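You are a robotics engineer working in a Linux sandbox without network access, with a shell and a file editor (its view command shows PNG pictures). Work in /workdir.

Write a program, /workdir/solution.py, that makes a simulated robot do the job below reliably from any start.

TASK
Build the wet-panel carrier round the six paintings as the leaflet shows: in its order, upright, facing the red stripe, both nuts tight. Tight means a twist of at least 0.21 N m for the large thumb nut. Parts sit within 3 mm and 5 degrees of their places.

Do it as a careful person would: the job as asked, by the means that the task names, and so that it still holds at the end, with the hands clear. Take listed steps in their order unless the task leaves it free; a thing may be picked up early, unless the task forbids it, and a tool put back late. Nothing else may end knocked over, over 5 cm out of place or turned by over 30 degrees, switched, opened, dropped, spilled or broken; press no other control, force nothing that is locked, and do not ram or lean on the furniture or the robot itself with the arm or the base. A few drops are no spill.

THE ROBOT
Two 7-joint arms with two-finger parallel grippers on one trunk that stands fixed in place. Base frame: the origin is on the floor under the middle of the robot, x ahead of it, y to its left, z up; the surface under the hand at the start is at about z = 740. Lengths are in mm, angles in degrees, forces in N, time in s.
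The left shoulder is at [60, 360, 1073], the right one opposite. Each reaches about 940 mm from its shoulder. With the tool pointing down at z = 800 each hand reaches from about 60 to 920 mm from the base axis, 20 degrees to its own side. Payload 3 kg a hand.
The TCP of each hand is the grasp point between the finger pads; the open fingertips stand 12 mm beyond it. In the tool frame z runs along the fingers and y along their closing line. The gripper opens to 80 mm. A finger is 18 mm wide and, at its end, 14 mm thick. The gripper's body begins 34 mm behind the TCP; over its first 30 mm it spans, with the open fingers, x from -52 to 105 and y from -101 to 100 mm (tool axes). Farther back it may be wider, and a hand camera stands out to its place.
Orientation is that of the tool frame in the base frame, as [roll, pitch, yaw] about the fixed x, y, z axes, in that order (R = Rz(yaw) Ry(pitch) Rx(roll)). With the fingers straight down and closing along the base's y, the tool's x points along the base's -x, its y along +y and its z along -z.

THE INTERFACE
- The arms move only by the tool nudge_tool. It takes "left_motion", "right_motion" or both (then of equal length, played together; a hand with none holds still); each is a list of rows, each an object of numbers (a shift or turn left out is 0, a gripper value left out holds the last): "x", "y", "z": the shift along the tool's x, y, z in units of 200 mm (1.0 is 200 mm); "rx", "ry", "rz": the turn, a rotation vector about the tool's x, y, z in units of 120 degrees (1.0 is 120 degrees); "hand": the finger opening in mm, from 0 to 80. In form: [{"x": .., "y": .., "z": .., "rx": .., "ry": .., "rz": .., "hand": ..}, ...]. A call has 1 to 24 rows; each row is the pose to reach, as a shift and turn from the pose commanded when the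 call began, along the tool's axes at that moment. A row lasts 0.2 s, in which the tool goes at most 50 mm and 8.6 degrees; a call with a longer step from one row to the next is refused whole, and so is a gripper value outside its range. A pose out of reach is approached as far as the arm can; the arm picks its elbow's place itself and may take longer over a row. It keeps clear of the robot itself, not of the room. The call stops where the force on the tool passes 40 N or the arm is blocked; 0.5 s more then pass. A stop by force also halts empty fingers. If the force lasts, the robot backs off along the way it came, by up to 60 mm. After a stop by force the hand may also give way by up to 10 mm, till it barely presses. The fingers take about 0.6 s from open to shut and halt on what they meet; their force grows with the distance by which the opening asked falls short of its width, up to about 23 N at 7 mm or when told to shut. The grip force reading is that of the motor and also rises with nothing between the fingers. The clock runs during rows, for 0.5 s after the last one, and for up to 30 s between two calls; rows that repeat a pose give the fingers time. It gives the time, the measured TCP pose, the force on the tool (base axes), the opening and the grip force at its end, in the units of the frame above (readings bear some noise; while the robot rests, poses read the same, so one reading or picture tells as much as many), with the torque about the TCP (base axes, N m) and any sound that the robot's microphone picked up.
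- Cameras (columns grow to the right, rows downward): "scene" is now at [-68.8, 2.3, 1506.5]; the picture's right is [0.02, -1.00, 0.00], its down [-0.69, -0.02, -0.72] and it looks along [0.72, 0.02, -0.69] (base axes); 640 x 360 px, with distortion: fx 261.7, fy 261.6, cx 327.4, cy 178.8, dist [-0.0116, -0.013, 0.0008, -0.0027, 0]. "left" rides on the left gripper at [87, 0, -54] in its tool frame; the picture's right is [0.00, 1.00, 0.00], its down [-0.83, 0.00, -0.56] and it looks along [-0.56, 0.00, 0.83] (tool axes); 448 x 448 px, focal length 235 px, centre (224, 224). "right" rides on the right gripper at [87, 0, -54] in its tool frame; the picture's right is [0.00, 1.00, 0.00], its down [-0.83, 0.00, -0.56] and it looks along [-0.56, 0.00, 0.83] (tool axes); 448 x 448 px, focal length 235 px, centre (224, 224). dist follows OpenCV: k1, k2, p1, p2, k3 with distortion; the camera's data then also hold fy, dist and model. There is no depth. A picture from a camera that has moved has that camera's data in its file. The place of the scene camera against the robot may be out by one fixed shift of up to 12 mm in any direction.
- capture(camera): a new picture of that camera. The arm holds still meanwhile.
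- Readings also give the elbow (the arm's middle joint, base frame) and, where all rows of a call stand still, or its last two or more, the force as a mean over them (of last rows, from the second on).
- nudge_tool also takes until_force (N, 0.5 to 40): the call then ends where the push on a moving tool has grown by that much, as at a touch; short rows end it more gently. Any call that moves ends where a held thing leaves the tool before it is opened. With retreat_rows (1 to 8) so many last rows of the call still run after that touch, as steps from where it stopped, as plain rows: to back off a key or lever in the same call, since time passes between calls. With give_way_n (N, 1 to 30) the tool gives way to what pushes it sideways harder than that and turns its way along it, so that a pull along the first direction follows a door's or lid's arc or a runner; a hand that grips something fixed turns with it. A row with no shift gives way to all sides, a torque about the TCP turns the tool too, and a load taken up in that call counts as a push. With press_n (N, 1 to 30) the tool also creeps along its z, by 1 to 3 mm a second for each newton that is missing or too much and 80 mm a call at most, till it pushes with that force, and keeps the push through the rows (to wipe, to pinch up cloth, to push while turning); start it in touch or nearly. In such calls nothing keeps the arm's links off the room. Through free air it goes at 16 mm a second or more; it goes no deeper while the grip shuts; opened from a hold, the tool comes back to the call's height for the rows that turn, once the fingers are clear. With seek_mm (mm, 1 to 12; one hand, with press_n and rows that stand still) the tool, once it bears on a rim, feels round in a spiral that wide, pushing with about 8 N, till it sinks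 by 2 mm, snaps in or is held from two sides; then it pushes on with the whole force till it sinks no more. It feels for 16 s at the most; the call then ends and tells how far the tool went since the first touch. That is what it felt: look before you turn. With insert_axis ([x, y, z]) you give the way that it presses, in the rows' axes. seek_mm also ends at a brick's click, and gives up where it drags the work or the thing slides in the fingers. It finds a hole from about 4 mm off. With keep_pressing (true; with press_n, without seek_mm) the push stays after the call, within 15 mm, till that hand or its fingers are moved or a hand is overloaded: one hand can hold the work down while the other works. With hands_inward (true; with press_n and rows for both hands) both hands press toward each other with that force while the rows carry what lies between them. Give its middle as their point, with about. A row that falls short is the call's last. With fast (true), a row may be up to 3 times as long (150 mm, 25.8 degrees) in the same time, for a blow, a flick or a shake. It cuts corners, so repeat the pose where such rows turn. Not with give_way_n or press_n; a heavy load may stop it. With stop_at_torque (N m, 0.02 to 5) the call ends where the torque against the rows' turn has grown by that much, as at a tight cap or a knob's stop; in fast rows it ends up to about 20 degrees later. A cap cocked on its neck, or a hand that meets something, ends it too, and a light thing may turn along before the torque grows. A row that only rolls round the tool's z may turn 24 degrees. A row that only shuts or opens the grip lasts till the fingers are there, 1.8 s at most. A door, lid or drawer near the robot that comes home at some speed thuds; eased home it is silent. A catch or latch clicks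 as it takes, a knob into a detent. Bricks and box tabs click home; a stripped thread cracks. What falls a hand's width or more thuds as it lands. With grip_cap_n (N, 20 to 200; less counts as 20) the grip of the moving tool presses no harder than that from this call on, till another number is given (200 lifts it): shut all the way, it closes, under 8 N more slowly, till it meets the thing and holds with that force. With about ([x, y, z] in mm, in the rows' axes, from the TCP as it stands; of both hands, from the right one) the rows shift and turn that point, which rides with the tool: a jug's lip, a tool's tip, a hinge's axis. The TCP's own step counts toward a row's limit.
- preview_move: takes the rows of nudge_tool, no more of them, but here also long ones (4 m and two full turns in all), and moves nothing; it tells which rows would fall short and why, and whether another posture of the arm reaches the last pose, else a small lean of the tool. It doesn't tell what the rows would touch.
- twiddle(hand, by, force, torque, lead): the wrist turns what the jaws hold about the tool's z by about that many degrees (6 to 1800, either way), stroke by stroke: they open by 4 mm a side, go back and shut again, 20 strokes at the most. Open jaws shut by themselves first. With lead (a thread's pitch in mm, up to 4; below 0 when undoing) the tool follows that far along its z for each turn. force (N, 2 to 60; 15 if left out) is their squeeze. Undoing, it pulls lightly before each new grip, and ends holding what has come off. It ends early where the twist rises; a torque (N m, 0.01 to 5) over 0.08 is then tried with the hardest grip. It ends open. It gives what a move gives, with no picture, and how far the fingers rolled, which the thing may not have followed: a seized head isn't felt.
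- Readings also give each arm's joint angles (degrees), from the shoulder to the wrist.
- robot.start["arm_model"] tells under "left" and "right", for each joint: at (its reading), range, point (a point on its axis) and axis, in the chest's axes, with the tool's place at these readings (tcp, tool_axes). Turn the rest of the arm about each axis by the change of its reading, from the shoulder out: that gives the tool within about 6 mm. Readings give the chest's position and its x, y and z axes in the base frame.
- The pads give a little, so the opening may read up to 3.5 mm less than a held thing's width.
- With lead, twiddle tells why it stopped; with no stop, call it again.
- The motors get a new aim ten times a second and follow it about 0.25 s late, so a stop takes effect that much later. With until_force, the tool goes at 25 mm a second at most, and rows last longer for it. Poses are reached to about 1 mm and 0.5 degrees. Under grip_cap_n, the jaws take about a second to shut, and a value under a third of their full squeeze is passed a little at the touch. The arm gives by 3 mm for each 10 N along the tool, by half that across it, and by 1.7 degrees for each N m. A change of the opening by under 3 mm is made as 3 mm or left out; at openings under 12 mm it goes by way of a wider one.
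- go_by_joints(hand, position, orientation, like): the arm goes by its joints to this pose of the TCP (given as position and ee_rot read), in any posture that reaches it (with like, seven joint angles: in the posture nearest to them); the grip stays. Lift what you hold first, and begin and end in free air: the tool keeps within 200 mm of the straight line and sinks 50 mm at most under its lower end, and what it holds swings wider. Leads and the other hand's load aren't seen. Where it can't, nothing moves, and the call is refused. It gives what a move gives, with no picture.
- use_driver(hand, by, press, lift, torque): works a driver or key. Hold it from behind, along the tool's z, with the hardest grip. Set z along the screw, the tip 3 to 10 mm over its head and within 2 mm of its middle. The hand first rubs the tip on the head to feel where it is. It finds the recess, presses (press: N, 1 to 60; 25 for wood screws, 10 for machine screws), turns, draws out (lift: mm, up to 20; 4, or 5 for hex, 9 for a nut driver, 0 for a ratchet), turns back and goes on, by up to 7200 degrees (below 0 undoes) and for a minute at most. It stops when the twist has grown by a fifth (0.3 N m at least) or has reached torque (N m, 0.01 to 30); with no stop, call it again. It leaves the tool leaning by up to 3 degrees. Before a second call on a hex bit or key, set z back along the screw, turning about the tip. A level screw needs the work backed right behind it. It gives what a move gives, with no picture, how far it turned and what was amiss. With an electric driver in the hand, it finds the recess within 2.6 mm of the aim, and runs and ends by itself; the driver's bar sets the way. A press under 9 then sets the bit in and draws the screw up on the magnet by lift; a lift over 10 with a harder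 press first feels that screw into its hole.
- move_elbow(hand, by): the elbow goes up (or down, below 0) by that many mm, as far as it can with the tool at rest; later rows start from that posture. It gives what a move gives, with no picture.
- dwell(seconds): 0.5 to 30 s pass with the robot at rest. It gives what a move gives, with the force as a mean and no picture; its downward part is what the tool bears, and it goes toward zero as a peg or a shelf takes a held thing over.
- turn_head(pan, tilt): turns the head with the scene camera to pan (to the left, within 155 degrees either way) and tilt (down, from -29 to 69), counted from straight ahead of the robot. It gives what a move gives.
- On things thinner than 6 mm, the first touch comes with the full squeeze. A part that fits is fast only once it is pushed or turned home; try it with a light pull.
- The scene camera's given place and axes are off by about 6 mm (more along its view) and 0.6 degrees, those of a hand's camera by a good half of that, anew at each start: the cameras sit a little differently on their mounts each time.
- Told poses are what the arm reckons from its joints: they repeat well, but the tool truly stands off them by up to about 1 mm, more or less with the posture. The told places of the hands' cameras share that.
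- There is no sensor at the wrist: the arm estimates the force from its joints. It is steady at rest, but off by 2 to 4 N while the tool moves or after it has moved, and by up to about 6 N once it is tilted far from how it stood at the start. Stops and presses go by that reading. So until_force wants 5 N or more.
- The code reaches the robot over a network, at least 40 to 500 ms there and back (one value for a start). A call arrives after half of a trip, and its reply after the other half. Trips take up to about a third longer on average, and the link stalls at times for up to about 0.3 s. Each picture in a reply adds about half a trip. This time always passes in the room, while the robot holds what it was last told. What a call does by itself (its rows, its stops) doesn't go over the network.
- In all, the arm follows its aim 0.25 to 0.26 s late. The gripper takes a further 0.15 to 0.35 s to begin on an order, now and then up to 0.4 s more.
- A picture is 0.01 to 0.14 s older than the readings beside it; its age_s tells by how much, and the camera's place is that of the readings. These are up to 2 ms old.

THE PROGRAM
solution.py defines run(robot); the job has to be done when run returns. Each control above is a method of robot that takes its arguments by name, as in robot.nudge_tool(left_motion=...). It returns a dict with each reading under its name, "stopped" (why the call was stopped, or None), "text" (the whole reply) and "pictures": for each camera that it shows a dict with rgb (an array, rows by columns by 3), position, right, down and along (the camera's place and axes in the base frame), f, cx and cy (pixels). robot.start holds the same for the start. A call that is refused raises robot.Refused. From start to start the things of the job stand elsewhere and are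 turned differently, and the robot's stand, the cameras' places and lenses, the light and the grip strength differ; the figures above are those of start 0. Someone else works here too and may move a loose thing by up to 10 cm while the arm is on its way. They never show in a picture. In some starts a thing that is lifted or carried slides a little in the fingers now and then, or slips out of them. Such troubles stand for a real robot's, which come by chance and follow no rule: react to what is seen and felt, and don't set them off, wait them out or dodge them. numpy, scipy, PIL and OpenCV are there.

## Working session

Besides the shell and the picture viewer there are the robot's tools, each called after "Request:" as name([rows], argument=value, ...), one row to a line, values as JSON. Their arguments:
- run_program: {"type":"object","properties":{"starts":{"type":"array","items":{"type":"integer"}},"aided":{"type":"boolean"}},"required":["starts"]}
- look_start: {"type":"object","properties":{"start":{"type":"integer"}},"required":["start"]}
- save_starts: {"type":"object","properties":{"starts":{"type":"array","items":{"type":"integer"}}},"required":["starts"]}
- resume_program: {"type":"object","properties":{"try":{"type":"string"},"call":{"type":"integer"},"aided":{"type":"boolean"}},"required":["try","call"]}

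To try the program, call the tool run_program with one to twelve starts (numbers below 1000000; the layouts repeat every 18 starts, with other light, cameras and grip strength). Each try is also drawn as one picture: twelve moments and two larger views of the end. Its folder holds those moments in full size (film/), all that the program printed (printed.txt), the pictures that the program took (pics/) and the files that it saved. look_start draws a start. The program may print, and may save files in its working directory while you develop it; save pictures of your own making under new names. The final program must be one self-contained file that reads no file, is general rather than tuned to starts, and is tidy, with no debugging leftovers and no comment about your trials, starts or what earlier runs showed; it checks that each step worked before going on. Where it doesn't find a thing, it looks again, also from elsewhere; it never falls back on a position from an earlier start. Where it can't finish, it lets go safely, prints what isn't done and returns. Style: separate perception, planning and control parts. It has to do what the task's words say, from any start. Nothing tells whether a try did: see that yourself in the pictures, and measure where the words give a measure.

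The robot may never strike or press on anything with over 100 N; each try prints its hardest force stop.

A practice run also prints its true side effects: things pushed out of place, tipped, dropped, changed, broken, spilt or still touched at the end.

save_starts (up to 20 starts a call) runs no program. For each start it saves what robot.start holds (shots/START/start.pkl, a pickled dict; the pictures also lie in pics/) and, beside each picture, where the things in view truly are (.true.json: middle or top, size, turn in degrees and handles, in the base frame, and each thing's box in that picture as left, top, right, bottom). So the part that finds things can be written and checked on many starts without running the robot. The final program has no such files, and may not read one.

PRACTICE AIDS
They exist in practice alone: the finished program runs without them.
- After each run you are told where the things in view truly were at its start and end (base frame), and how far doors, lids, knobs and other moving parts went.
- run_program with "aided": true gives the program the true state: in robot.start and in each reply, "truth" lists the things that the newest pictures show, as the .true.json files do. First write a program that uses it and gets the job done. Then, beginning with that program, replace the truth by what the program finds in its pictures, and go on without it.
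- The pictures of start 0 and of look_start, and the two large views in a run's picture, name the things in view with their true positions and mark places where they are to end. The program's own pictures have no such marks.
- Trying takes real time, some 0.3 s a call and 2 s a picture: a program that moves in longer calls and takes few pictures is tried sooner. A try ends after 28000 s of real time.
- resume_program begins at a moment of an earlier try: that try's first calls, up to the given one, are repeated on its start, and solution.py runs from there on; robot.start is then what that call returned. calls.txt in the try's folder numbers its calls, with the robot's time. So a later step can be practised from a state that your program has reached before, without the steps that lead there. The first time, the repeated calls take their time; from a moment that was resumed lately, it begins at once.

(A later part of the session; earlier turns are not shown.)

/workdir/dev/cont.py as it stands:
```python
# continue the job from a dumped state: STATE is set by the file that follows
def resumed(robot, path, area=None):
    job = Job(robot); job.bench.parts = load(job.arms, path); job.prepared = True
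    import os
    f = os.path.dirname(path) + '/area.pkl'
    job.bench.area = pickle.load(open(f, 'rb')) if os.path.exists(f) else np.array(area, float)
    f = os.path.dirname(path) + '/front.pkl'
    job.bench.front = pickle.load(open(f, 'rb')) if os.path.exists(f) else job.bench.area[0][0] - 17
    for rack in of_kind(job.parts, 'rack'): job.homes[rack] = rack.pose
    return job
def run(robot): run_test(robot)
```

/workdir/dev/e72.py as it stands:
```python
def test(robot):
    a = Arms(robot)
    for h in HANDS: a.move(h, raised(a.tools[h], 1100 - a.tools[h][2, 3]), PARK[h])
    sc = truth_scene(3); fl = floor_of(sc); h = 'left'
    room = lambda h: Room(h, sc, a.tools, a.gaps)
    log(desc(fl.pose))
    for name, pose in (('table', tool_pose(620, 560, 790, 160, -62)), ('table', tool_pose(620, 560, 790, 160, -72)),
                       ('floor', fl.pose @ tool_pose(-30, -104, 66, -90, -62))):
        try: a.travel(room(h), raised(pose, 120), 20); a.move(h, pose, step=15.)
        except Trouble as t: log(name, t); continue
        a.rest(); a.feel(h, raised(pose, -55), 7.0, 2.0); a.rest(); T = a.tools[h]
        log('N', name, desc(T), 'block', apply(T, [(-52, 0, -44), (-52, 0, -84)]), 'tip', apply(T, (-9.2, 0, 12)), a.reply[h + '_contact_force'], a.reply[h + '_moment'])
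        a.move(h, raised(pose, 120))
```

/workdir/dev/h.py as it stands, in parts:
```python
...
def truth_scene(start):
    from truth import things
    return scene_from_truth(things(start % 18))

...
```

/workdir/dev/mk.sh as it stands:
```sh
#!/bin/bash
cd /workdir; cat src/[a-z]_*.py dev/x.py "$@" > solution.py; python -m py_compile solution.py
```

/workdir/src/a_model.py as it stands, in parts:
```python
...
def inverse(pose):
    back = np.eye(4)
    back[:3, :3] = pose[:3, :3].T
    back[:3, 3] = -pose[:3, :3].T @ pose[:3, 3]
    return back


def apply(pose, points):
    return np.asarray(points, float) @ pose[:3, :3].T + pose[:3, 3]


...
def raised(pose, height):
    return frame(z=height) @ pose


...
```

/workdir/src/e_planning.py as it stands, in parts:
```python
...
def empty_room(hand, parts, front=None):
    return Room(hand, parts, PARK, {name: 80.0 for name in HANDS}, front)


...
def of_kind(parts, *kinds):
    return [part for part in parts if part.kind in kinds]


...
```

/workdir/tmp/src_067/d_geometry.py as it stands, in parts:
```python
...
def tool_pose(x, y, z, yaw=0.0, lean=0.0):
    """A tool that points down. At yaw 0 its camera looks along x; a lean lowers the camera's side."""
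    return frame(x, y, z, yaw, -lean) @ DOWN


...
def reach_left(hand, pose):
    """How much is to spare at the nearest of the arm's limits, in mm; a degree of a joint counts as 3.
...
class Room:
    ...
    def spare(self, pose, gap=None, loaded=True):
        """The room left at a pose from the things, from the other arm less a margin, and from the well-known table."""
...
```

```bash
cd /workdir/dev; python - <<'E'
from h import *
sc=truth_scene(3); bar=of_kind(sc,'bar')[0]
for yaw in range(0,360,20):
  for along in (-80,0,80):
    T=tool_pose(0,0,790,yaw,-62); T[:2,3]+=apply(bar.pose,(along,0,0))[:2]-apply(T,(-52,0,-44))[:2]
    for h in ['left']:
        r=empty_room(h,[p for p in sc if p is not bar]); tip=apply(inverse(bar.pose),apply(T,(0,0,0)))
        if reach_left(h,T)>15 and r.spare(raised(T,-10),20)>8: print(yaw,along,np.round(T[:3,3]),round(reach_left(h,T)),round(r.spare(raised(T,-10),20)),np.round(tip))
E
```

```text
0 -80 [373.  76. 790.] 187 9 [-78. -63.  50.]
60 -80 [404.  21. 790.] 149 14 [-24. -30.  50.]
80 -80 [425.  14. 790.] 125 16 [-17.  -9.  50.]
80 80 [ 419. -146.  790.] 109 13 [143.  -9.  50.]
100 -80 [447.  14. 790.] 102 22 [-18.  13.  50.]
120 -80 [467.  21. 790.] 46 21 [-26.  34.  50.]
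160 -80 [495.  54. 790.] 26 11 [-60.  60.  50.]
160 0 [492. -26. 790.] 48 12 [20. 60. 50.]
160 80 [ 490. -106.  790.] 65 12 [100.  60.  50.]
180 -80 [499.  76. 790.] 93 11 [-82.  63.  50.]
180 0 [496.  -4. 790.] 112 14 [-2. 63. 50.]
180 80 [493. -84. 790.] 126 20 [78. 63. 50.]
200 -80 [495.  98. 790.] 151 11 [-104.   59.   50.]
200 0 [492.  18. 790.] 169 10 [-24.  59.  50.]
200 80 [490. -62. 790.] 181 23 [56. 59. 50.]
220 -80 [484. 117. 790.] 179 14 [-122.   47.   50.]
220 0 [481.  37. 790.] 219 13 [-42.  47.  50.]
220 80 [479. -43. 790.] 187 23 [38. 47. 50.]
240 -80 [467. 131. 790.] 217 14 [-136.   30.   50.]
240 80 [462. -29. 790.] 146 23 [24. 30. 50.]
260 -80 [447. 138. 790.] 232 9 [-143.    9.   50.]
260 80 [441. -22. 790.] 106 22 [17.  9. 50.]
280 -80 [425. 138. 790.] 196 9 [-142.  -13.   50.]
280 80 [419. -22. 790.] 74 12 [ 18. -13.  50.]
300 80 [399. -29. 790.] 56 19 [ 26. -34.  50.]
```

```bash
cd /workdir/dev; sed -i "s/('table', tool_pose(620, 560, 790, 160, -72)),/('table', tool_pose(620, 560, 790, 160, -50)),/; s/('floor', fl.pose @ tool_pose(-30, -104, 66, -90, -62))/('bar', tool_pose(490, -62, 795, 200, -62))/" e72.py; ./mk.sh dev/y.py dev/cont.py dev/e72.py
```

```text
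(no output)
```

Request:
run_program(starts=[3], aided=true)

```text
start 3: the program ran to its end; ended at 60 s after 25 calls; force stops 0; side effects: none; picture: runs/068_start3/film.png
truly, at the start (base frame, mm): carrier floor middle [631.0, 11.0, 816.0], turned 9.0 degrees; grooved end wall middle [589.0, 406.0, 805.0], turned -77.0 degrees; plywood guard middle [553.0, 224.0, 763.0], turned -81.0 degrees; grooved end wall middle [513.0, -439.0, 805.0], turned 66.0 degrees; plywood guard middle [567.0, -238.0, 763.0], turned -81.0 degrees; landscape painting middle [666.0, -222.0, 795.0], turned -81.0 degrees; landscape painting middle [593.0, 230.0, 795.0], turned -81.0 degrees; landscape painting middle [725.0, -213.0, 795.0], turned -81.0 degrees; landscape painting middle [712.0, 248.0, 795.0], turned -81.0 degrees; landscape painting middle [607.0, -232.0, 795.0], turned -81.0 degrees; landscape painting middle [652.0, 239.0, 795.0], turned -81.0 degrees; clamping bar middle [433.0, -4.0, 746.0], turned -92.0 degrees; carrying handle middle [471.0, 300.0, 767.0], turned 88.0 degrees; large thumb nut middle [508.0, -143.0, 747.0], turned 0.0 degrees; large thumb nut middle [629.0, -510.0, 747.0], turned 38.0 degrees; slotted drying block middle [633.0, 236.0, 750.0], turned -81.0 degrees
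truly, at the end (base frame, mm): carrier floor middle [631.0, 11.0, 816.0], turned 9.0 degrees; grooved end wall middle [589.0, 406.0, 805.0], turned -77.0 degrees; plywood guard middle [553.0, 224.0, 763.0], turned -81.0 degrees; grooved end wall middle [513.0, -439.0, 805.0], turned 66.0 degrees; plywood guard middle [567.0, -238.0, 763.0], turned -81.0 degrees; landscape painting middle [666.0, -222.0, 795.0], turned -81.0 degrees; landscape painting middle [593.0, 230.0, 795.0], turned -81.0 degrees; landscape painting middle [725.0, -213.0, 795.0], turned -81.0 degrees; landscape painting middle [712.0, 248.0, 795.0], turned -81.0 degrees; landscape painting middle [607.0, -232.0, 795.0], turned -81.0 degrees; landscape painting middle [652.0, 239.0, 795.0], turned -81.0 degrees; clamping bar middle [433.0, -4.0, 746.0], turned -92.0 degrees; carrying handle middle [471.0, 300.0, 767.0], turned 88.0 degrees; large thumb nut middle [629.0, -510.0, 747.0], turned 38.0 degrees; slotted drying block middle [646.0, -225.0, 750.0], turned -81.0 degrees; slotted drying block middle [633.0, 236.0, 750.0], turned -81.0 degrees
```

```bash
cd /workdir/dev; grep -vE "^  " ../runs/068_start3/log.txt; cat ../tmp/t115_old.txt
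```

```text
(631.00 11.00 740.00 | yaw 9.00 p 0.00 r 0.00)
N table (619.30 560.10 764.80 | yaw -20.00 p -62.00 r -179.90) block [[559.83 581.66 739.54]
 [526.61 593.68 758.32]] tip [625.2  557.97 751.04] [-2.2, 0.7, 0.0] [-0.12, -0.12, -0.12]
N table (620.10 560.40 754.60 | yaw -20.10 p -49.90 r 180.00) block [[557.04 583.48 743.17]
 [528.31 593.99 768.93]] tip [623.15 559.28 739.83] [-1.6, 1.4, -0.9] [-0.13, -0.22, -0.06]
N bar (490.30 -62.20 776.60 | yaw 20.00 p -61.80 r -179.90) block [[430.8  -83.94 751.56]
 [397.69 -96.06 770.47]] tip [496.15 -60.05 762.82] [-1.2, 0.8, 1.6] [0.06, -0.04, -0.19]
0 t16 bfr [666  61 152] ['r c0.3 g0 a135', 'l c0.4 g0 a180']
1 t106 n [658  95  97] ['r c1.7 g0 a135', 'l c2.4 g2 a135']
2 t9 bf [ 663   73 -100] ['r c0.3 g0 a135', 'l c0.4 g0 a150']
3 t8 h [631  11   9] ['r c0.3 g0 a165', 'r c0.3 g0 a135']
4 t47 bnf [ 641  146 -142] ['l c0.3 g0 a135', 'r c4.5 g4 a180']
5 t3 fr [ 689   58 -177] ['l c0.7 g0 a165', 'l c2.6 g2 a165']
6 t6 fr [642   4  -8] ['r c0.3 g0 a180', 'r c0.4 g0 a135']
7 t22 hbfr [ 657   29 -173] ['r c0.3 g0 a135', 'l c0.4 g0 a150']
8 t8 bfr [ 678   53 -175] ['l c0.3 g0 a150', 'r c0.3 g0 a165']
9 t22  [662  31 -91] ['r c0.3 g0 a135', 'r c0.4 g0 a135']
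```

```bash
cd /workdir; wc -l src/*.py; cat src/a_model.py src/d_geometry.py
```

```text
   343 src/a_model.py
   287 src/b_vision.py
   532 src/c_finding.py
   246 src/d_geometry.py
   608 src/e_planning.py
   155 src/f_control.py
   220 src/g_bench.py
   558 src/h_job.py
  2949 total
"""Builds the wet-panel carrier round its six paintings, as the leaflet shows.

Parts of the program:
  models      the shapes of the parts and of the hand
  perception  finds the parts in pictures and fits their poses to the edges seen
  planning    reach, clearance and the choice of grips and of the place to work at
  control     arm and gripper moves
  the job     the leaflet's steps, each one checked before the next begins

Lengths are in mm and angles in degrees, unless a name or a comment says otherwise.
"""
import copy
import heapq
import itertools
from collections import Counter, namedtuple

import cv2
import numpy as np
from scipy.ndimage import gaussian_filter1d
from scipy.optimize import linear_sum_assignment
from scipy.spatial import cKDTree
from scipy.spatial.transform import Rotation

# =====================================================================================
# Models
# =====================================================================================

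X, Y, Z = np.eye(3)
HANDS = ("left", "right")
TABLE = 740.0


def unit(v):
    return v / np.linalg.norm(v, axis=-1, keepdims=True)


def wrap(angle, period=360.0):
    return (angle + period / 2) % period - period / 2


def frame(x=0.0, y=0.0, z=0.0, yaw=0.0, pitch=0.0, roll=0.0):
    angles = np.radians([yaw, pitch, roll])
    (cy, cp, cr), (sy, sp, sr) = np.cos(angles).tolist(), np.sin(angles).tolist()
    return np.array([[cy * cp, cy * sp * sr - sy * cr, cy * sp * cr + sy * sr, x],
                     [sy * cp, sy * sp * sr + cy * cr, sy * sp * cr - cy * sr, y],
                     [-sp, cp * sr, cp * cr, z], [0, 0, 0, 1]])


def from_twist(twist):
    """Pose from a shift and a rotation vector (degrees)."""
    pose = np.eye(4)
    pose[:3, :3] = Rotation.from_rotvec(twist[3:], degrees=True).as_matrix()
    pose[:3, 3] = twist[:3]
    return pose


def to_twist(pose):
    return np.r_[pose[:3, 3], Rotation.from_matrix(pose[:3, :3]).as_rotvec(degrees=True)]


def inverse(pose):
    back = np.eye(4)
    back[:3, :3] = pose[:3, :3].T
    back[:3, 3] = -pose[:3, :3].T @ pose[:3, 3]
    return back


def apply(pose, points):
    return np.asarray(points, float) @ pose[:3, :3].T + pose[:3, 3]


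def yaw_of(pose):
    return np.degrees(np.arctan2(pose[1, 0], pose[0, 0]))


def tilt_of(pose):
    """Angle between a part's own upward axis and the vertical."""
    return np.degrees(np.arccos(np.clip(pose[2, 2], -1, 1)))


def upright(pose):
    return frame(*pose[:3, 3], yaw_of(pose))


def raised(pose, height):
    return frame(z=height) @ pose


class Shape:
    """A part as solid boxes, which hide things, and short pieces of edge, which show in pictures.

    A piece has a middle, a direction, a length, the way to its darker side if that is
    known, and a radius if it is the axis of a round bar, of which the outline shows.
    """

    PIECE = 11.0

    def __init__(self):
        self.boxes = np.zeros((0, 2, 3))
        self.pieces = np.zeros((0, 11))
        self.outer = None

    def solid(self, low, high):
        self.boxes = np.concatenate([self.boxes, [np.sort([low, high], axis=0)]])
        return self

    def edge(self, start, end, dark=(0, 0, 0), radius=0.0):
        start, end = np.array(start, float), np.array(end, float)
        length = np.linalg.norm(end - start)
        count = int(np.ceil(length / self.PIECE))
        rows = [np.r_[start + (end - start) * (i + 0.5) / count, (end - start) / length, length / count, dark, radius]
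                for i in range(count)]
        self.pieces = np.vstack([self.pieces, rows])
        return self

    def outline(self, corners, dark_inside=False):
        corners = np.array(corners, float)
        for start, end in zip(corners, np.roll(corners, -1, axis=0)):
            self.edge(start, end, unit(corners.mean(0) - (start + end) / 2) * dark_inside)
        return self

    def rectangle(self, x0, x1, y0, y1, z, dark_inside=False):
        return self.outline([(x0, y0, z), (x1, y0, z), (x1, y1, z), (x0, y1, z)], dark_inside)

    def circle(self, x, y, z, radius, count, dark_inside=False):
        angles = np.arange(count) * 2 * np.pi / count
        reach = radius * (1 + 1 / np.cos(np.pi / count)) / 2
        return self.outline([(x + reach * np.cos(a), y + reach * np.sin(a), z) for a in angles], dark_inside)

    def block(self, x0, x1, y0, y1, z0, z1):
        self.solid((x0, y0, z0), (x1, y1, z1))
        self.rectangle(x0, x1, y0, y1, z0).rectangle(x0, x1, y0, y1, z1)
        for x, y in itertools.product((x0, x1), (y0, y1)):
            self.edge((x, y, z0), (x, y, z1))
        return self

    def round_bar(self, start, end, radius):
        return self.edge(start, end, radius=radius).edge(start, end, radius=-radius)

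    def within(self, *boxes):
        """Sets the boxes that a hand has to keep clear of, where they differ from the solid ones."""
        self.outer = np.array(boxes, float)
        return self

    @property
    def hull(self):
        return self.boxes if self.outer is None else self.outer

    @property
    def bounds(self):
        return self.boxes[:, 0].min(0), self.boxes[:, 1].max(0)


# Each part has its origin in the middle of the face that it stands on. The floor's stripe and the
# painted side of a panel look along -y, the grooves of a wall along +x.
FLOOR_TOP = 15.0
ROD_X, ROD_TOP = 101.0, 153.0
WALL_X = 77.6
WALL_HEIGHT, TENON = 108.0, 9.0
GROOVE_Y = 63.0 - 18.0 * np.arange(8)
GROOVE_WIDTH, GROOVE_MOUTH, GROOVE_DEPTH = 4.9, 6.2, 6.0
PAINTING_HEIGHT, GUARD_HEIGHT = 100.0, 36.0
BAR_HEIGHT, BAR_PAD, PLATE_HEIGHT, HANDLE_HEIGHT, NUT_HEIGHT = 12.0, 4.0, 5.0, 55.0, 14.0
GRIP_RADIUS, GRIP_HEIGHT, NUT_COLLAR = 6.2, 46.5, 4.0
BAR_SEAT, HANDLE_SEAT, NUT_SEAT, THREAD_START = 119.0, 131.0, 136.0, 143.0
STAND_HEIGHT = 16.0
SLOT_Y, SLOT_FLOOR = (-80.0, -40.0, 20.0, 80.0), 5.0


def floor_shape():
    shape = Shape().block(-116, 116, -83, 83, 0, FLOOR_TOP)
    for side in (-1, 1):
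        shape.rectangle(side * WALL_X - 4.35, side * WALL_X + 4.35, -50.3, 50.3, FLOOR_TOP, dark_inside=True)
        shape.solid((side * ROD_X - 2.1, -2.1, FLOOR_TOP), (side * ROD_X + 2.1, 2.1, ROD_TOP))
        shape.round_bar((side * ROD_X, 0, FLOOR_TOP), (side * ROD_X, 0, ROD_TOP - 2), 3.0)
    shape.edge((-60, -74, FLOOR_TOP), (60, -74, FLOOR_TOP), dark=-Y)
    return shape.within(shape.boxes[0], *[((x - 5, -5, 0), (x + 5, 5, ROD_TOP)) for x in (-ROD_X, ROD_X)])


def wall_shape():
    root = 8 - GROOVE_DEPTH
    shape = Shape().solid((-8, -76, 0), (root, 76, WALL_HEIGHT)).block(-4, 4, -50, 50, -TENON, 0)
    limits = np.r_[-76, np.sort(np.r_[GROOVE_Y - GROOVE_WIDTH / 2, GROOVE_Y + GROOVE_WIDTH / 2]), 76]
    for z in (0, WALL_HEIGHT):
        shape.edge((-8, -76, z), (-8, 76, z)).edge((-8, -76, z), (8, -76, z)).edge((-8, 76, z), (8, 76, z))
    for y in (-76, 76):
        shape.edge((-8, y, 0), (-8, y, WALL_HEIGHT))
    for y0, y1 in limits.reshape(-1, 2):
        shape.solid((root, y0, 0), (8, y1, WALL_HEIGHT))
        shape.edge((8, y0, 0), (8, y1, 0)).edge((8, y0, WALL_HEIGHT), (8, y1, WALL_HEIGHT))
        for y, outward in ((y0, -Y), (y1, Y)):
            shape.edge((8, y, 0), (8, y, WALL_HEIGHT))
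            if abs(y) < 76:
                lip = y - outward[1] * (GROOVE_MOUTH - GROOVE_WIDTH) / 2
                shape.edge((root, lip, WALL_HEIGHT), (8, lip, WALL_HEIGHT), dark=outward)
    for y in GROOVE_Y:
        shape.edge((root, y - GROOVE_WIDTH / 2, WALL_HEIGHT), (root, y + GROOVE_WIDTH / 2, WALL_HEIGHT), dark=X)
    return shape.within(((-8, -76, 0), (8, 76, WALL_HEIGHT)), ((-4, -50, -TENON), (4, 50, 0)))


def stand_shape():
    return Shape().block(-22, 22, -65, 65, 0, STAND_HEIGHT).rectangle(-4.35, 4.35, -50.3, 50.3, STAND_HEIGHT, dark_inside=True)


def rack_shape():
    shape = Shape().block(-60, 60, -95, 95, 0, 20)
    for y, side in itertools.product(SLOT_Y, (-1, 1)):
        shape.edge((-60, y + side * 2.35, 20), (60, y + side * 2.35, 20), dark=-side * Y)
    return shape


def bar_shape():
    shape = Shape().block(-116, 116, -24, 24, BAR_PAD, BAR_HEIGHT).solid((-60, -18, 0), (60, 18, BAR_PAD))
    for side in (-1, 1):
        shape.circle(side * ROD_X, 0, BAR_HEIGHT, 3.8, 8)
    return shape


def handle_shape():
    """Little but the plate's ends tells where the handle lies along its length, so they count several times."""
    shape = Shape().solid((-116, -13, 0), (116, 13, PLATE_HEIGHT)).rectangle(-116, 116, -13, 13, PLATE_HEIGHT)
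    axis = GRIP_HEIGHT
    shape.round_bar((-34, 0, axis), (34, 0, axis), GRIP_RADIUS).solid((-50, -4.9, axis - 4.9), (50, 4.9, axis + 4.9))
    for side in (-1, 1):
        shape.edge((-116, side * 13, 0), (116, side * 13, 0)).circle(side * ROD_X, 0, PLATE_HEIGHT, 3.8, 8)
        for _ in range(3):
            shape.edge((side * 116, -13, PLATE_HEIGHT), (side * 116, 13, PLATE_HEIGHT))
        shape.solid((side * 44, -6, PLATE_HEIGHT), (side * 57, 6, axis))
    return shape.within(shape.boxes[0], ((-57, -7, 0), (57, 7, HANDLE_HEIGHT)))


def nut_shape():
    """A knurled disc on a collar."""
    shape = Shape().solid((-5, -5, 0), (5, 5, NUT_COLLAR))
    for x, y in ((12.8, 5.3), (9.8, 9.8), (5.3, 12.8)):
        shape.solid((-x, -y, NUT_COLLAR), (x, y, NUT_HEIGHT))
    shape.circle(0, 0, NUT_HEIGHT, 3.2, 8, dark_inside=True).circle(0, 0, NUT_HEIGHT, 13.0, 16).circle(0, 0, 4.8, 13.8, 16)
    shape.circle(0, 0, 0, 3.2, 8, dark_inside=True).circle(0, 0, 0, 6.8, 10).circle(0, 0, NUT_COLLAR, 6.8, 10)
    return shape.round_bar((0, 0, 5), (0, 0, NUT_HEIGHT - 1), 14.0).within(((-14, -14, 0), (14, 14, NUT_HEIGHT)))


def leaflet_shape():
    sheet, shape = frame(0, -97, 0, roll=-30), Shape()
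    for x0, x1, low, high in ((-210, 210, 8, 305), (93, 190, 18, 85)):
        shape.outline(apply(sheet, [(x0, 0, low), (x1, 0, low), (x1, 0, high), (x0, 0, high)]))
    for height in (100, 188):
        shape.edge(*apply(sheet, [(-200, 0, height), (200, 0, height)]))
    steps = apply(sheet, np.linspace(0, 310, 9)[:, None] * Z)
    for lower, upper in zip(steps, steps[1:]):
        shape.solid((-208, upper[1] + 2, lower[2]), (208, 97, upper[2] - 6))
    return shape.within(*[((-214, lower[1], lower[2]), (214, 97, upper[2])) for lower, upper in zip(steps, steps[1:])])


PANELS, LONG, SMALL = ("guard", "painting"), ("bar", "handle"), ("nut", "handle", "bar")
SHAPES = {
    "leaflet": leaflet_shape(),
    "floor": floor_shape(),
    "wall": wall_shape(),
    "guard": Shape().block(-75, 75, -2, 2, 0, GUARD_HEIGHT),
    "painting": Shape().block(-75, 75, -2, 2, 0, PAINTING_HEIGHT),
    "bar": bar_shape(),
    "handle": handle_shape(),
    "nut": nut_shape(),
    "stand": stand_shape(),
    "rack": rack_shape(),
}

# The flat parts: the frame of the middle, with y across the faces, the half width, half thickness and half height.
SLABS = {"painting": (frame(z=50), 75, 2, 50), "guard": (frame(z=18), 75, 2, 18), "wall": (frame(z=54, yaw=90), 76, 8, 54)}

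# The hand camera in the tool frame: picture's right, picture's down, line of sight, place.
CAMERA_MOUNT = np.array([[0, -0.8274, -0.5616, 86.6], [1, 0, 0, 0], [0, -0.5616, 0.8274, -53.6], [0, 0, 0, 1]])


def finger_boxes(gap):
    """The two fingers in the tool frame: pads, sloping shanks and roots."""
    boxes = []
    for side in (-1, 1):
        for half, inner, outer, top, bottom in ((9.2, 0, 14.5, -8, 12), (10, 4, 21, -16, -6), (11, 8, 28, -25, -14), (13, 8, 38, -46, -23)):
            boxes.append(np.sort([(-half, side * (gap / 2 + inner), top), (half, side * (gap / 2 + outer), bottom)], 0))
    return np.array(boxes)


# Palm (lower and upper), wrist, camera (lower and upper), the camera's strut and the block on the far side from it.
PALM_BOXES = np.array([[(-21, -102, -60), (21, 102, -34)], [(-31, -102, -112), (31, 102, -60)],
                       [(-48, -66, -215), (48, 66, -104)], [(74, -16, -60), (105, 16, -46)], [(74, -16, -86), (113, 16, -60)],
                       [(25, -8, -102), (90, 8, -62)], [(-53, -18, -86), (-28, 18, -43)]], float)


class Posed:
    """Something whose pose can be fitted by twists about its own axes, or about the pads if it is held."""

    held = False

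    def shift(self, twist):
        if self.held:
            self.pose = pads(self.pose) @ from_twist(twist) @ inverse(pads(self.pose)) @ self.pose
        else:
            self.pose = self.pose @ from_twist(twist)

    def shift_since(self, pose):
        return to_twist(inverse(pads(pose)) @ self.pose @ inverse(pose) @ pads(pose) if self.held else inverse(pose) @ self.pose)


def pads(pose):
    """The tool's frame, turned about the closing line till its z points to the foot of a part held at this pose."""
    return frame(pitch=np.degrees(np.arctan2(-pose[0, 2], -pose[2, 2])))


class Part(Posed):
    """A thing on the table: its pose counts from its parent, which is another part, a hand's name or None."""

    def __init__(self, kind, pose, parent=None, name=None):
        self.kind, self.shape, self.pose, self.parent = kind, SHAPES[kind], pose, parent
        self.name = name or kind

    def __deepcopy__(self, memo):
        return Part(self.kind, self.pose, copy.deepcopy(self.parent, memo), self.name)

    def world(self, tools=None):
        """Pose in the base frame; tools gives the poses of the hands by name."""
        if self.parent is None:
            return self.pose
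        if isinstance(self.parent, Part):
            return self.parent.world(tools) @ self.pose
        return tools[self.parent] @ self.pose

    @property
    def held(self):
        return self.parent in HANDS

    @property
    def holder(self):
        """The name of the hand that carries the part, or None."""
        return self.parent.holder if isinstance(self.parent, Part) else self.parent

    @property
    def base(self):
        """The part that stands on the table and bears this one."""
        return self.parent.base if isinstance(self.parent, Part) else self

    def rides_on(self, other):
        return self is other or (isinstance(self.parent, Part) and self.parent.rides_on(other))


# =====================================================================================
# Planning: reach and clearance
# =====================================================================================

SIDE = {"left": 1.0, "right": -1.0}
DOWN = np.diag([-1.0, 1.0, -1.0, 1.0])


def tool_pose(x, y, z, yaw=0.0, lean=0.0):
    """A tool that points down. At yaw 0 its camera looks along x; a lean lowers the camera's side."""
    return frame(x, y, z, yaw, -lean) @ DOWN


PARK = {hand: tool_pose(330, 620 * SIDE[hand], 1100) for hand in HANDS}
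TRUNK = [(-200, -200, 0), (150, 200, 1000)]


def shoulder(hand):
    return np.array([60.0, 360.0 * SIDE[hand], 1073.0])


def swing_and_yaw(hand, pose):
    """The tool's lean as a rotation vector, and its yaw counted the way round that the wrist allows."""
    axis = np.cross(-Z, pose[:3, 2])
    swing = unit(axis + 1e-12) * np.degrees(np.arctan2(np.linalg.norm(axis), -pose[2, 2]))
    yaw = yaw_of(from_twist(np.r_[0, 0, 0, -swing]) @ pose @ DOWN)
    away = pose[:3, 3] - shoulder(hand)
    middle = np.degrees(np.arctan2(away[1], away[0])) - 45 * SIDE[hand]
    return swing, middle + wrap(yaw - middle)


def forearm(hand, pose):
    """The wrist's middle and the way from it to the flange, with the elbow up."""
    along = pose[:3, 2]
    flange = pose[:3, 3] - 207 * along
    heading = unit((flange - shoulder(hand)) * [1, 1, 0]) - 0.45 * Z
    outward = unit(heading - (heading @ along) * along)
    return flange - 88 * outward, outward, unit(heading)


def reach_left(hand, pose):
    """How much is to spare at the nearest of the arm's limits, in mm; a degree of a joint counts as 3.

    A stretched arm rolls its tool farther than the wrist alone can, by swinging its elbow aside.
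    """
    wrist, outward, heading = forearm(hand, pose)
    along = pose[:3, 2]
    stretch = np.linalg.norm(wrist - shoulder(hand))
    roll = np.degrees(np.arctan2(-pose[:3, 1] @ outward, -pose[:3, 0] @ outward))
    bend = np.degrees(np.arccos(heading @ along))
    beyond = abs(wrap(roll + 45 * SIDE[hand])) - 160
    rolling = min(max(stretch - 470, 0) / 6, 24) - beyond
    return min(719 - stretch - 1.5 * max(beyond, 0), stretch - 230, 3 * rolling, 3 * (bend - 12))


def blend(hand, start, end, share):
    """A pose on the straight way between two poses of a tool."""
    (swing0, yaw0), (swing1, yaw1) = swing_and_yaw(hand, start), swing_and_yaw(hand, end)
    if np.linalg.norm(to_twist(inverse(start) @ end)[3:]) < 25:
        yaw1 = yaw0 + wrap(yaw1 - yaw0)
    place = start[:3, 3] + share * (end[:3, 3] - start[:3, 3])
    return from_twist(np.r_[place, swing0 + share * (swing1 - swing0)]) @ frame(yaw=yaw0 + share * (yaw1 - yaw0)) @ DOWN


def way(hand, poses, step, turn):
    """Poses along the given ones, at most a step and a turn apart; the first is left out."""
    result = []
    for start, end in zip(poses, poses[1:]):
        sample = np.abs(to_twist(inverse(start) @ blend(hand, start, end, 0.01))) * 100
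        count = int(np.ceil(max(np.linalg.norm(sample[:3]) / step, np.linalg.norm(sample[3:]) / turn, 1e-3)))
        result += [blend(hand, start, end, (k + 1) / count) for k in range(count)]
    return result


class Linkage:
    """The joints of one arm."""

    def __init__(self, model, chest):
        self.at, self.limits = np.array(model["at"]), np.array(model["range"])
        self.points, self.axes = apply(chest, model["point"]), unit(np.array(model["axis"]) @ chest[:3, :3].T)
        tool = np.eye(4)
        tool[:3, :3], tool[:3, 3] = Rotation.from_matrix(np.transpose(model["tool_axes"])).as_matrix(), model["tcp"]
        self.tool = chest @ tool

    def forward(self, angles):
        """The tool's pose at these joint angles, and its shift and turn for a degree of each joint."""
        turns = Rotation.from_rotvec(self.axes * (angles - self.at)[:, None], degrees=True).as_matrix()
        chain, points, axes = np.eye(4), [], []
        for turn, point, axis in zip(turns, self.points, self.axes):
            points.append(apply(chain, point))
            axes.append(chain[:3, :3] @ axis)
            chain = chain @ np.r_[np.c_[turn, point - turn @ point], [[0, 0, 0, 1]]]
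        pose = chain @ self.tool
        return pose, np.c_[np.radians(np.cross(axes, pose[:3, 3] - np.array(points))), axes].T

    def easy_posture(self, hand, pose):
        """The joint angles for a pose, with the elbow as nearly above the line from shoulder to wrist as the roll allows."""
        angles = np.array([0.0, 10, 0, 115, 0, 55, 0])
        for goal in way(hand, [self.forward(angles)[0], pose], 150.0, 25.0) + [pose] * 4:
            self._approach(angles, goal, fixed=2)
        excess = angles[6] - np.clip(angles[6], self.limits[6, 0] + 1, self.limits[6, 1] - 1)
        for share in [1 / 8] * 8 + [0] * 3 if excess else []:
            angles[6] -= share * excess
            self._approach(angles, pose, fixed=6)
        return np.clip(angles, *self.limits.T)

    def leeway(self, hand, pose):
        """How many degrees the joints keep from their limits, and the wrist from being straight, at any pose."""
        angles = self.easy_posture(hand, pose)
        if np.linalg.norm(to_twist(inverse(self.forward(angles)[0]) @ pose)) > 1:
            return -np.inf
        return min((angles - self.limits[:, 0]).min(), (self.limits[:, 1] - angles).min(), angles[5] - 10, angles[3] - 20)

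    def _approach(self, angles, goal, fixed):
        now, rates = self.forward(angles)
        miss = np.r_[goal[:3, 3] - now[:3, 3], to_twist(goal @ inverse(now))[3:]]
        rates[:, fixed] = 0
        angles += np.linalg.solve(rates.T @ rates + 0.001 * np.eye(7), rates.T @ miss)


class Solids:
    """Boxes placed in the room."""

    def __init__(self, placed):
        placed = list(placed) or [(frame(z=-1000), np.zeros((1, 2, 3)))]
        self.middle = np.concatenate([apply(pose, boxes.mean(1)) for pose, boxes in placed])
        self.half = np.concatenate([(boxes[:, 1] - boxes[:, 0]) / 2 for _, boxes in placed])
        self.axes = np.concatenate([np.tile(pose[:3, :3].T, (len(boxes), 1, 1)) for pose, boxes in placed])

    @classmethod
    def of_parts(cls, parts, tools=None):
        return cls((part.world(tools), part.shape.hull) for part in parts)

    def lowest(self):
        return (self.middle[:, 2] - (np.abs(self.axes[:, :, 2]) * self.half).sum(1)).min()

    def gap_to(self, other):
        return self.gaps_to(other).min()

    def gaps_to(self, other, enough=60.0):
        """The gap to each box of other solids, never taken too large and no larger than enough; below 0 they overlap."""
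        offset, gaps = other.middle[None] - self.middle[:, None], np.full(len(other.middle), enough)
        radii = np.linalg.norm(self.half, axis=1)[:, None] + np.linalg.norm(other.half, axis=1)
        i, j = np.nonzero(np.linalg.norm(offset, axis=2) < radii + enough)
        if not len(i):
            return gaps
        mine, theirs = self.axes[i], other.axes[j]
        crossed = np.cross(mine[:, :, None], theirs[:, None]).reshape(-1, 9, 3)
        size = np.linalg.norm(crossed, axis=2, keepdims=True)
        tests = np.concatenate([mine, theirs, crossed / np.maximum(size, 1e-3)], axis=1)
        spans = [(np.abs(tests @ axes.transpose(0, 2, 1)) * half[:, None]).sum(2)
                 for axes, half in ((mine, self.half[i]), (theirs, other.half[j]))]
        apart = np.abs((tests * offset[i, j][:, None]).sum(2)) - spans[0] - spans[1]
        apart[:, 6:][size[..., 0] < 1e-3] = -1e3
        np.minimum.at(gaps, j, apart.max(1))
        return gaps


def arm_boxes(hand, pose):
    """The wrist and the forearm, roughly."""
    wrist = forearm(hand, pose)[0]
    line = wrist - shoulder(hand)
    length = np.clip(np.linalg.norm(line), 200, 718)
    ahead = (length ** 2 + 327 ** 2 - 393 ** 2) / (2 * length)
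    rise = np.arctan2(line[2], np.hypot(*line[:2])) - np.arctan2(np.sqrt(327 ** 2 - ahead ** 2), length - ahead)
    link = frame(*wrist, np.degrees(np.arctan2(line[1], line[0])), -np.degrees(rise))
    return [(pose, np.array([[(-50, -50, -290), (50, 50, -215)]], float)),
            (link, np.array([[(-393, -70, -55), (55, 70, 55)]], float))]


def other(hand):
    return HANDS[1 - HANDS.index(hand)]


class Room:
    """What one hand, and what it holds, has to keep clear of."""

    def __init__(self, hand, parts, tools, gaps, front=None):
        """The table is taken to be endless, unless the x of its front edge is given."""
        self.hand, self.gap = hand, gaps[hand]
        self.load = [part for part in parts if part.holder == hand]
        self.things = Solids.of_parts([part for part in parts if part.holder is None])
        self.table = front and Solids([(frame(), np.array([[(front, -2000, 0), (2000, 2000, TABLE)], TRUNK]))])
        second, pose = other(hand), tools[other(hand)]
        self.neighbour = Solids([(pose, finger_boxes(gaps[second])), (pose, PALM_BOXES)] + arm_boxes(second, pose)
                                + [(part.world(tools), part.shape.hull) for part in parts if part.holder == second])

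    def spare(self, pose, gap=None, loaded=True):
        """The room left at a pose from the things, from the other arm less a margin, and from the well-known table."""
        placed = [(pose, finger_boxes(self.gap if gap is None else gap)), (pose, PALM_BOXES)]
        placed += [(part.world({self.hand: pose}), part.shape.hull) for part in self.load if loaded]
        solids = Solids(placed + arm_boxes(self.hand, pose))
        height = solids.lowest() - TABLE
        table = min(10 * height, height + 10)
        if self.table and table < 60:
            table = max(table, solids.gap_to(self.table))
        return min(solids.gap_to(self.things), solids.gap_to(self.neighbour) - 10, table)

    def clear(self, poses, wanted):
        return all(self.spare(pose) >= wanted for pose in poses)

    def routes(self, start, goal, linkage, angles):
        """Ways to a goal over the top of things, the lowest first: a rise, a swing and a descent.

        Each is given as the two poses aloft and the joint angles to swing to, or None for a straight swing.
        """
        near = min(self.spare(start) - 2, self.spare(goal) - 2, 15.0)
        for margin, by_joints in ((35.0, True), (25.0, False), (12.0, True), (5.0, False)):
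            for height in np.arange(min(start[2, 3], goal[2, 3]), 1200, 40):
                first, last = self._aloft(start, height), self._aloft(goal, height)
                posture = linkage.easy_posture(self.hand, last) if by_joints else None
                if by_joints:
                    shares = np.linspace(0, 1, int(np.abs(posture - angles).max() / 4) + 3)
                    leaving = angles + linkage.easy_posture(self.hand, first) - linkage.easy_posture(self.hand, start)
                    swing = [linkage.forward(leaving + share * (posture - leaving))[0] for share in shares]
                else:
                    swing = way(self.hand, [first, last], 25.0, 10.0)
                ends = way(self.hand, [start, first], 15.0, 10.0) + way(self.hand, [goal, last], 15.0, 10.0)
                if self.clear(swing, margin) and self.clear(ends, min(near, margin)):
                    yield first, last, posture
                    break

    def _aloft(self, pose, height):
        """The pose raised to a height and, if need be, drawn in toward the shoulder."""
        pose = raised(pose, max(height - pose[2, 3], 0))
        line = forearm(self.hand, pose)[0] - shoulder(self.hand)
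        return frame(*(-unit(line * [1, 1, 0]) * 1.2 * max(np.linalg.norm(line) - 712, 0))) @ pose


def look_pose(target, distance, heading, elevation):
    """The tool pose from which its camera looks at a point, with that heading and from that angle above."""
    pose = tool_pose(0, 0, 0, heading, 55.8 - elevation)
    eye = pose @ CAMERA_MOUNT
    pose[:3, 3] = np.asarray(target) - distance * eye[:3, 2] - eye[:3, 3]
    return pose


def viewpoints(room, target, heading):
    """Tool poses from which the hand can look at a point with about that heading, the best first."""
    choices = itertools.product((0, -18, 18, -36, 36), enumerate((240, 290, 340)), enumerate((52, 65, 40, 78)))
    for off, (_, distance), (_, elevation) in sorted(choices, key=lambda c: abs(c[0]) / 20 + c[1][0] + c[2][0]):
        pose = look_pose(target, distance, heading + off, elevation)
        if reach_left(room.hand, pose) > 15 and pose[0, 3] > 280 and room.spare(pose, 80) > 45:
            yield pose
```

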